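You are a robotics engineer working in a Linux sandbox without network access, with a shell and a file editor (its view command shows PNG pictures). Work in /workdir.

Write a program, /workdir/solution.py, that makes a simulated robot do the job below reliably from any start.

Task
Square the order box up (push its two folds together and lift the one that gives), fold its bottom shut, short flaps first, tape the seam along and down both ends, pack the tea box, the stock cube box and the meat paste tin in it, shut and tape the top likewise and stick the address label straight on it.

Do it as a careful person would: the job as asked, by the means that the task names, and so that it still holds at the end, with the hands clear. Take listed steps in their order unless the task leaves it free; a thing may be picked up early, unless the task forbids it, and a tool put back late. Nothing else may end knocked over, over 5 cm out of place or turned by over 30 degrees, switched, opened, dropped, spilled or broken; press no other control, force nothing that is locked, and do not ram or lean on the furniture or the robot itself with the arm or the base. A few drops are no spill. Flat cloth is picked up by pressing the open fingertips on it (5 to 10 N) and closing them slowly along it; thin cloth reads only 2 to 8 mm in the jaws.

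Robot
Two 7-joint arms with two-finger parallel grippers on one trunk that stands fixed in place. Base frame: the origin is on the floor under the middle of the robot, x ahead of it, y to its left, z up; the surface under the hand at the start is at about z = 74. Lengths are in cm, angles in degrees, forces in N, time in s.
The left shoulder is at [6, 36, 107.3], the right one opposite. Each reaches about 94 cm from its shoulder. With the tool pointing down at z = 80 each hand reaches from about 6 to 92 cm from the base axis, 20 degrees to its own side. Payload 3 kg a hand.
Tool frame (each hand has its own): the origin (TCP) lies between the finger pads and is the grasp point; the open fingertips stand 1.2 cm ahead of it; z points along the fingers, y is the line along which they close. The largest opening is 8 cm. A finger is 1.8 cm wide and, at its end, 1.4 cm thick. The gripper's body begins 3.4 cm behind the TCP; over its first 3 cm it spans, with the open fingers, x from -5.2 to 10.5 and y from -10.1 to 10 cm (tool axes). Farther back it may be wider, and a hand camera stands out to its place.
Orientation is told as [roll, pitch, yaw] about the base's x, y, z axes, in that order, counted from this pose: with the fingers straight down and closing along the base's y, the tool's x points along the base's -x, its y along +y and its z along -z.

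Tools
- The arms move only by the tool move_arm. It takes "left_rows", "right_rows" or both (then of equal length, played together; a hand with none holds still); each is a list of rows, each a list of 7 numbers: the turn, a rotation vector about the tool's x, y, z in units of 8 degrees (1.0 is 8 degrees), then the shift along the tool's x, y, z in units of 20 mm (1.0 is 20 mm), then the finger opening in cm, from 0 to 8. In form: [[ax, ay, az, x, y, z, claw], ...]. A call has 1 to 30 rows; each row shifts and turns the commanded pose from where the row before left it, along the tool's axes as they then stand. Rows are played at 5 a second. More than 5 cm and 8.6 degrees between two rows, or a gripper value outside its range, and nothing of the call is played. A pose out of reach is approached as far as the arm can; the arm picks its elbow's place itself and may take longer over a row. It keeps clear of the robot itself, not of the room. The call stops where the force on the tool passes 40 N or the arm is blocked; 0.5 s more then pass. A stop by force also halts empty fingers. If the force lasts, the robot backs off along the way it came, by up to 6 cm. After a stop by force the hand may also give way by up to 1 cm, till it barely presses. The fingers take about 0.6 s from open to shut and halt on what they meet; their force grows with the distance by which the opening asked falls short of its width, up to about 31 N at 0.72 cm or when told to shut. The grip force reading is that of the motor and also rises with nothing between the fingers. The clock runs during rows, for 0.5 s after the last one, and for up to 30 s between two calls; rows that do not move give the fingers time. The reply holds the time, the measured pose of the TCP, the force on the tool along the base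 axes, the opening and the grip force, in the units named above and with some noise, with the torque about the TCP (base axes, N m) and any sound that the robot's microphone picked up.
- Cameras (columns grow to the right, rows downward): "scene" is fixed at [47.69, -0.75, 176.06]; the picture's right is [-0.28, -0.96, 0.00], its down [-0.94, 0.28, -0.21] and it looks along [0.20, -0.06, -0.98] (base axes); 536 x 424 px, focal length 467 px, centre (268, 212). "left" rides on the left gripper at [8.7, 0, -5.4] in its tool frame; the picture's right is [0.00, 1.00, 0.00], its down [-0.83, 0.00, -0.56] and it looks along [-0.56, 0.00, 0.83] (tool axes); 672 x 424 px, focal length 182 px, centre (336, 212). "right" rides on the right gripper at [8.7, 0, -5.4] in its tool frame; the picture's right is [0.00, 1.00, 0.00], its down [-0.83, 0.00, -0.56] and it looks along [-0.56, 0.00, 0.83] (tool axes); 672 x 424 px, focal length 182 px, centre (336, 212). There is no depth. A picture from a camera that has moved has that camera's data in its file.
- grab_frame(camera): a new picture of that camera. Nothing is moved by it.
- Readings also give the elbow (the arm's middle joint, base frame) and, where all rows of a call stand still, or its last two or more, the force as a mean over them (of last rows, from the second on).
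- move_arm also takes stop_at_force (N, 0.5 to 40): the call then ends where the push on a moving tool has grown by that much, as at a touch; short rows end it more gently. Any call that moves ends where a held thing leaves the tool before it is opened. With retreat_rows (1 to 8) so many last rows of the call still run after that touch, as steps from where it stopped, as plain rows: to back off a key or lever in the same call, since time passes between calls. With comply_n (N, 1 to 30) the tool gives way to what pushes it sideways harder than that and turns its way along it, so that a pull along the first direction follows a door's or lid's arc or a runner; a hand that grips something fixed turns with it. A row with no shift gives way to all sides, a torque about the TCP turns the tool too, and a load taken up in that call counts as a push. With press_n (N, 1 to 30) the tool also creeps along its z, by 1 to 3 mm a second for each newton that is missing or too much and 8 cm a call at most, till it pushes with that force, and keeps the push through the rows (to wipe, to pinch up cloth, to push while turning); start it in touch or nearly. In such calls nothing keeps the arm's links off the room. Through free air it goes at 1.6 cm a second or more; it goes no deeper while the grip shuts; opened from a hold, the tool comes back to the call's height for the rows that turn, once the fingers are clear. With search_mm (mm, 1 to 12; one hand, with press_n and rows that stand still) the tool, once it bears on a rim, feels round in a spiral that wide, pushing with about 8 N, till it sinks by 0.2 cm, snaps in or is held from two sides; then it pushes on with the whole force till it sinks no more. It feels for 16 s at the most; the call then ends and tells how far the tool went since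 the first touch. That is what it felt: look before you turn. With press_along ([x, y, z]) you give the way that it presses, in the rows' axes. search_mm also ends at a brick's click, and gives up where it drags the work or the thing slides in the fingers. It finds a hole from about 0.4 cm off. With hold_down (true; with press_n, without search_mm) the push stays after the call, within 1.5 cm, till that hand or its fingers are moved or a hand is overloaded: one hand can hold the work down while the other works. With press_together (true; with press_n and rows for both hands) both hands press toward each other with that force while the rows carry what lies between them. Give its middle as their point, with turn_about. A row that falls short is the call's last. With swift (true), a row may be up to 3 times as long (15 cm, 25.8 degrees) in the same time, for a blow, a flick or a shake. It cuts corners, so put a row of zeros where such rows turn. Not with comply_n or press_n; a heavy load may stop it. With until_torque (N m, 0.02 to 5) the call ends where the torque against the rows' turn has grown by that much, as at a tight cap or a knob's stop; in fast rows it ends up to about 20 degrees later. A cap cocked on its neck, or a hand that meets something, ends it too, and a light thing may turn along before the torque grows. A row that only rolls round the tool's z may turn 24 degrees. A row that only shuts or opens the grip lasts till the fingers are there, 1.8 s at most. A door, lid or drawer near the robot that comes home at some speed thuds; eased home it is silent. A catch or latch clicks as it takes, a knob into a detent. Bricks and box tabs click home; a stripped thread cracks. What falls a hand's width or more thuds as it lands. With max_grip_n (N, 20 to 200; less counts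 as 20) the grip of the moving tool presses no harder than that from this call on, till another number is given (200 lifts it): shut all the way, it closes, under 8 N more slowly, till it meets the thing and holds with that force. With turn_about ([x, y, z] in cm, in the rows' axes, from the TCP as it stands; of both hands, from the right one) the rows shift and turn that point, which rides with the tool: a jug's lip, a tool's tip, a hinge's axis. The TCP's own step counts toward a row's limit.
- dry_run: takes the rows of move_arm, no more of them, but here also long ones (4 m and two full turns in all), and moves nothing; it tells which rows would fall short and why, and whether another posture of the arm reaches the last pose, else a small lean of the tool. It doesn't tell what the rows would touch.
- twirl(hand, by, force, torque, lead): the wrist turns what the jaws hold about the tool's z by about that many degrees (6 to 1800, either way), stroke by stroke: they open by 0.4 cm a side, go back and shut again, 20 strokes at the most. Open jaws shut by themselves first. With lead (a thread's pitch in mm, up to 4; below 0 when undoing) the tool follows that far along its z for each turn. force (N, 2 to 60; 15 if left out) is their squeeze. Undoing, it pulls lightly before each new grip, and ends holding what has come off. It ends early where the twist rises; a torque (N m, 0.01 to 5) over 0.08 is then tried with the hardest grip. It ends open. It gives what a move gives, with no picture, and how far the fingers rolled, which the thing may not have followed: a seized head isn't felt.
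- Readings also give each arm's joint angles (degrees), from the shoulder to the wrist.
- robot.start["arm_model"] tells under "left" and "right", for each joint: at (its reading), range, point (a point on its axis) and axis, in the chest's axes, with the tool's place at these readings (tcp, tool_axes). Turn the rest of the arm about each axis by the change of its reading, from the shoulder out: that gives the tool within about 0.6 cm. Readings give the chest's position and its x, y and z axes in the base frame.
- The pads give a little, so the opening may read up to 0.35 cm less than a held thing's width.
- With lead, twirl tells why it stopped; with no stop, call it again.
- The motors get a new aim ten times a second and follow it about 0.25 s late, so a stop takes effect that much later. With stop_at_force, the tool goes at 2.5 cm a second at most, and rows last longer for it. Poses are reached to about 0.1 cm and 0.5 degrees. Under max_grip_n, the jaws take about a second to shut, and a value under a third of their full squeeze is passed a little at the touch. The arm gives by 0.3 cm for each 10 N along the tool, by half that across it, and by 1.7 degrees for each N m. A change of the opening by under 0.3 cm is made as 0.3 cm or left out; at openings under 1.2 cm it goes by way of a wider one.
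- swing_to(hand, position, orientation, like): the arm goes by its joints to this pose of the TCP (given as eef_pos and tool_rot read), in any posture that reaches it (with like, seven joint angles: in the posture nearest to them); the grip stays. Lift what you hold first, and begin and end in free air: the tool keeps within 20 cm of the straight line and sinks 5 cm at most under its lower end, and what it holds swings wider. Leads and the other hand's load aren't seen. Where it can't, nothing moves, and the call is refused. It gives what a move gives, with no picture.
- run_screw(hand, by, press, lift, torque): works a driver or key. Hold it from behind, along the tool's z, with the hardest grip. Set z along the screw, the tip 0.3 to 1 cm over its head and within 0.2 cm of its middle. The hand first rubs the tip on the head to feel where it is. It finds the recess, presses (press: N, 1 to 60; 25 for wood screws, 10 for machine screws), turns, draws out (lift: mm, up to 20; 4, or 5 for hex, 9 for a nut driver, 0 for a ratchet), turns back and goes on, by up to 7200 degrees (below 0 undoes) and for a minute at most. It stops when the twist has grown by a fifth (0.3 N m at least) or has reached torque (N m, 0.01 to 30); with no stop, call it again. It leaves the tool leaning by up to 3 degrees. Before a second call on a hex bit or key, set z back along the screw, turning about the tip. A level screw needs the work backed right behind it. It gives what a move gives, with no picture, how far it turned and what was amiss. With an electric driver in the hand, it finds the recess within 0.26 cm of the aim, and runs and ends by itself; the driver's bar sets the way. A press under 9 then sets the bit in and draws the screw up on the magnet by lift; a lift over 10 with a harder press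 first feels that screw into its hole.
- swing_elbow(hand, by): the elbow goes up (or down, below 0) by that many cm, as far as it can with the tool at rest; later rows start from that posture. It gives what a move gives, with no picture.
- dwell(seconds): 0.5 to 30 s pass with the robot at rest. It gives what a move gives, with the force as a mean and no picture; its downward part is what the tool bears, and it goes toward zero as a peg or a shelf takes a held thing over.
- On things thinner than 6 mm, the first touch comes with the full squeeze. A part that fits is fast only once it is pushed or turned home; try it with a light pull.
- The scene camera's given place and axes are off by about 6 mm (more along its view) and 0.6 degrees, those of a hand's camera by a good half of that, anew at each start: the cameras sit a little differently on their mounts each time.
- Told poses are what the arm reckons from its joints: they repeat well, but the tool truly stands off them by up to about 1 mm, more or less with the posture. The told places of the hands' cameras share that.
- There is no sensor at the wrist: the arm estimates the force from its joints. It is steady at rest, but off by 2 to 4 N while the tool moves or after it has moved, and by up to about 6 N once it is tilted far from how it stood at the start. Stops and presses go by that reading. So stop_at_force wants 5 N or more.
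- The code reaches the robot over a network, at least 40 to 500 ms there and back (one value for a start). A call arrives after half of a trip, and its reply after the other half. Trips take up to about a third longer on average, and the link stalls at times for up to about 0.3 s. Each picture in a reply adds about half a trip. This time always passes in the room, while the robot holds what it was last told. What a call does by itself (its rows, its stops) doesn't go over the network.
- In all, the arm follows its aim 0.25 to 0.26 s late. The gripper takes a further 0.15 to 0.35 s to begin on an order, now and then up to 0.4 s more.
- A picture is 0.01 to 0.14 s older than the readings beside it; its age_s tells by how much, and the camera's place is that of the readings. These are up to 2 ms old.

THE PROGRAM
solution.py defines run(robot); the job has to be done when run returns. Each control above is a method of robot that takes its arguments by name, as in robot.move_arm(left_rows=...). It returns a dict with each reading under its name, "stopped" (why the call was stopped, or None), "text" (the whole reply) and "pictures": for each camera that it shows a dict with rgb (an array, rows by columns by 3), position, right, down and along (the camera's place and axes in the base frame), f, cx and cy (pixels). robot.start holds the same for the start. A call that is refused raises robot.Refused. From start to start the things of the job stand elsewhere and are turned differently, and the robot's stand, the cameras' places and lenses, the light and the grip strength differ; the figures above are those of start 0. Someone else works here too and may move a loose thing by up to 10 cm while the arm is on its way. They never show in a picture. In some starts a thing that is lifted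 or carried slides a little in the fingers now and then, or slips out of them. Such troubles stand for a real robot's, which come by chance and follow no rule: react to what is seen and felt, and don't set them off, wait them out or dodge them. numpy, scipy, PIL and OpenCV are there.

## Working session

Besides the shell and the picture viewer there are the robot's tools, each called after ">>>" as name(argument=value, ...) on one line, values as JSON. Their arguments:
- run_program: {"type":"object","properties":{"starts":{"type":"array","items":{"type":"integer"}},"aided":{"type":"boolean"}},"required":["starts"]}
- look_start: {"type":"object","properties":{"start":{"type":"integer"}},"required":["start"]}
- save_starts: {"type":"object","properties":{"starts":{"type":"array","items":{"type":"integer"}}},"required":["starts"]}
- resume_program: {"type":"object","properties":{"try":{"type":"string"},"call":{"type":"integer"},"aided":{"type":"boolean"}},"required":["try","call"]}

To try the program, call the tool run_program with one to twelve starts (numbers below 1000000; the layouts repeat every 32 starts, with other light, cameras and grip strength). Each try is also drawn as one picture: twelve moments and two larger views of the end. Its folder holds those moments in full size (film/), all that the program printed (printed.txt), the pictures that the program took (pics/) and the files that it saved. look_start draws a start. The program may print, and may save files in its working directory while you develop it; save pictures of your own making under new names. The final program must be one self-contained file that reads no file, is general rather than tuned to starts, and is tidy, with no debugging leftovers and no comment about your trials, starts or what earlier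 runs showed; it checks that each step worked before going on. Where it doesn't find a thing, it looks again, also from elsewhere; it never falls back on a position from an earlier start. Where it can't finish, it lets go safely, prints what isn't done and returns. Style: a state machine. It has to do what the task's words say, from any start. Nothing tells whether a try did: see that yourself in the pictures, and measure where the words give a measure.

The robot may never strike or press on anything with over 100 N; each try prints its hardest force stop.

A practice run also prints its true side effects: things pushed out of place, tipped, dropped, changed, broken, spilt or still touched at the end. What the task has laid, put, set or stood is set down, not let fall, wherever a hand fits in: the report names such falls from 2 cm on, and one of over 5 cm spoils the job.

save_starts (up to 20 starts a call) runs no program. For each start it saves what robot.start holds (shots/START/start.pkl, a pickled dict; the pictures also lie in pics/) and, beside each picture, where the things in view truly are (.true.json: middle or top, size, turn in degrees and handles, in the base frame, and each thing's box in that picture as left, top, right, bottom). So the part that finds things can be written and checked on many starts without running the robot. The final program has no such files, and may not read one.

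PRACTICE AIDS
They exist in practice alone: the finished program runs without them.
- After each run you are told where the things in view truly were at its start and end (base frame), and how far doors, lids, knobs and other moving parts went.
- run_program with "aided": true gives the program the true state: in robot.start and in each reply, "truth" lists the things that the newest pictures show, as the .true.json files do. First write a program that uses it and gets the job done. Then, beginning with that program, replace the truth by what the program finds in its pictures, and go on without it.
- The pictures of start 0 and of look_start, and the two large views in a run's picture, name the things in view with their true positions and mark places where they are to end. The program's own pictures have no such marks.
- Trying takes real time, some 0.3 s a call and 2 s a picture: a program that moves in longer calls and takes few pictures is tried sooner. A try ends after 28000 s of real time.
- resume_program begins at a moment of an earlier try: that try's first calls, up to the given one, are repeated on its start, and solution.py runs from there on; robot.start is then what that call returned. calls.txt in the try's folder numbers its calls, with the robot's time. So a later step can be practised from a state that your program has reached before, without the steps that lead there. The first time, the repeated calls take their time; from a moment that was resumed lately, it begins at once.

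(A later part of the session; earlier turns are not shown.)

View /workdir/v/ver151.png

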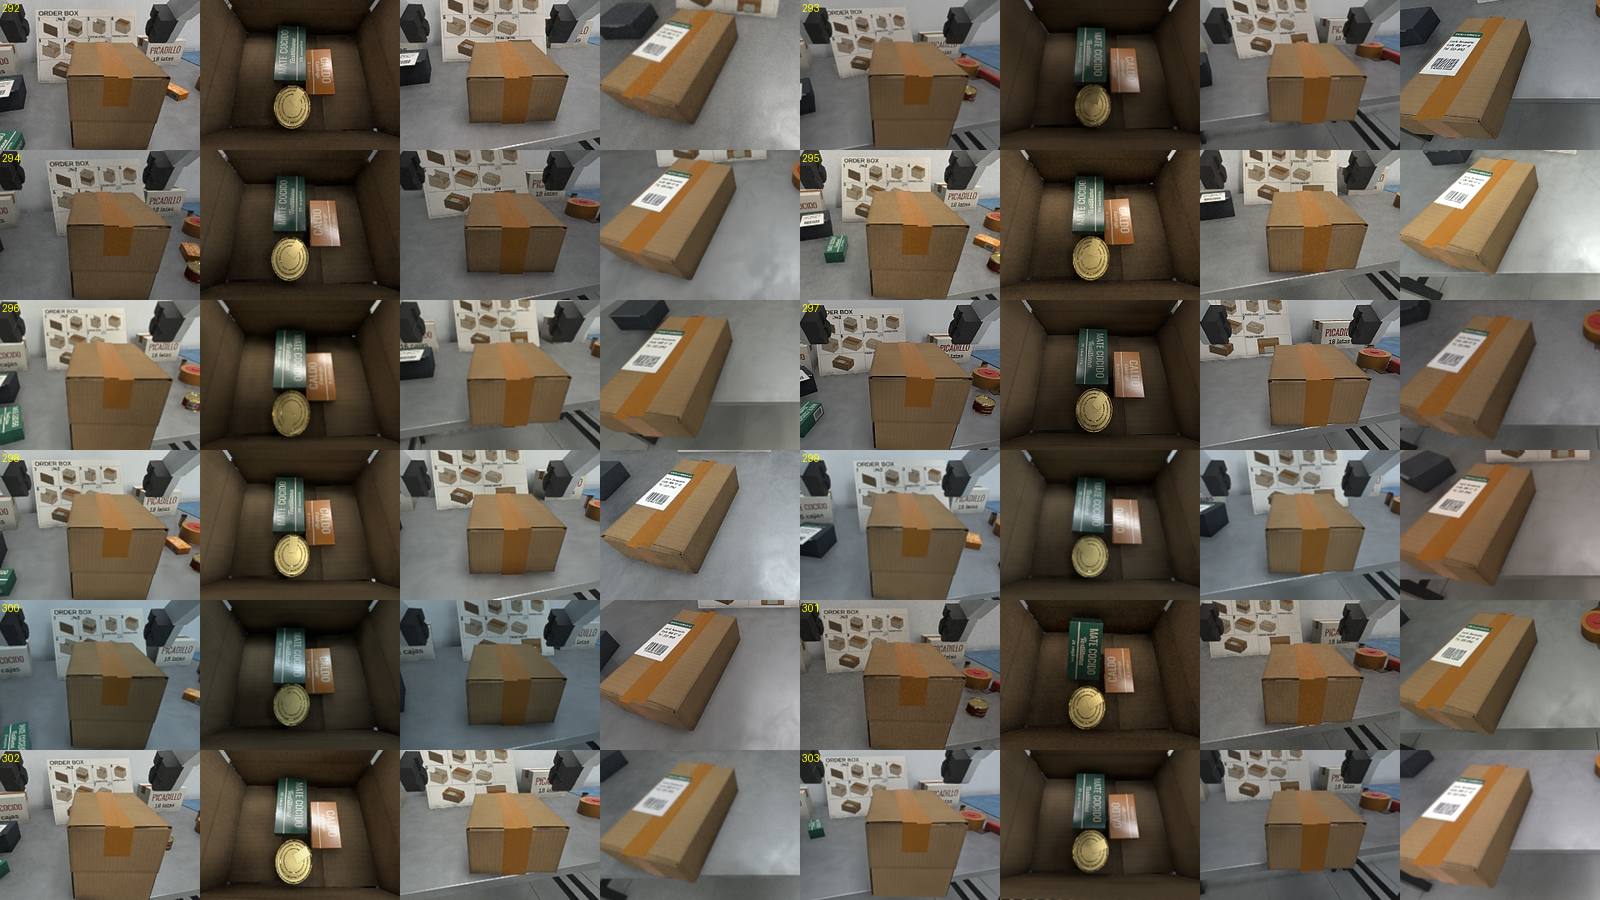

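View /workdir/v/fin151.png

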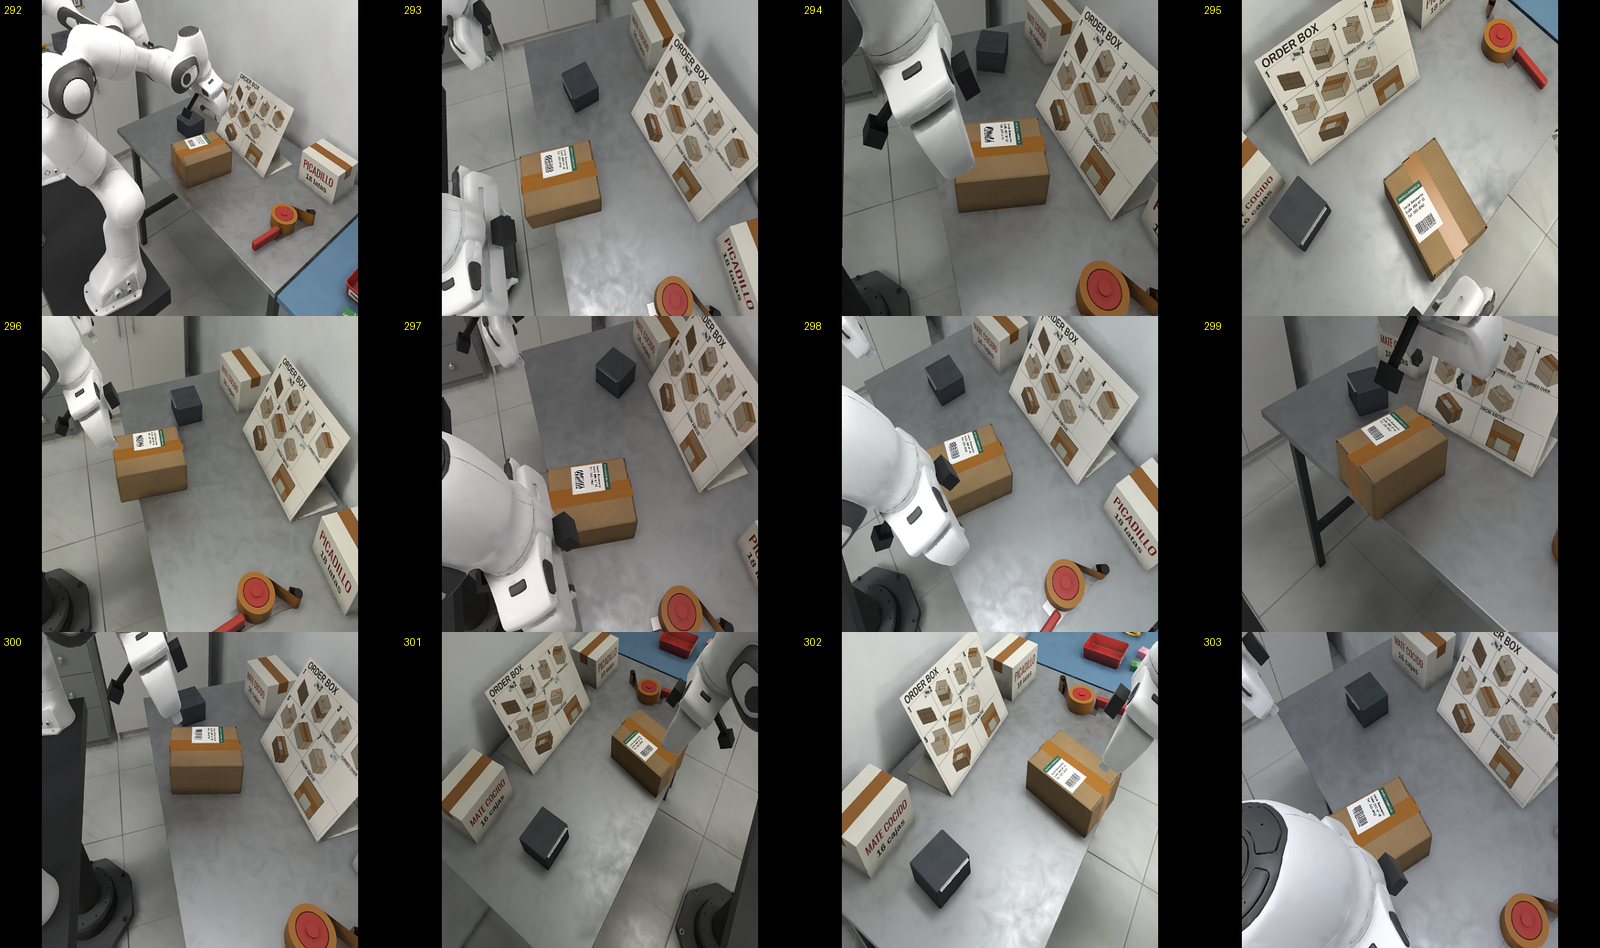

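```bash
cd /workdir && cmp solution.py runs/151_start303/solution.py && cmp solution.py v/cand_151.py && cp solution.py v/fallback_151.py && echo "tested file delivered" && grep -cE "truth|open\(|pickle|\.json|imwrite|\.save\(|RESUME" solution.py; wc -l solution.py
```

```text
tested file delivered
0
2048 solution.py
```

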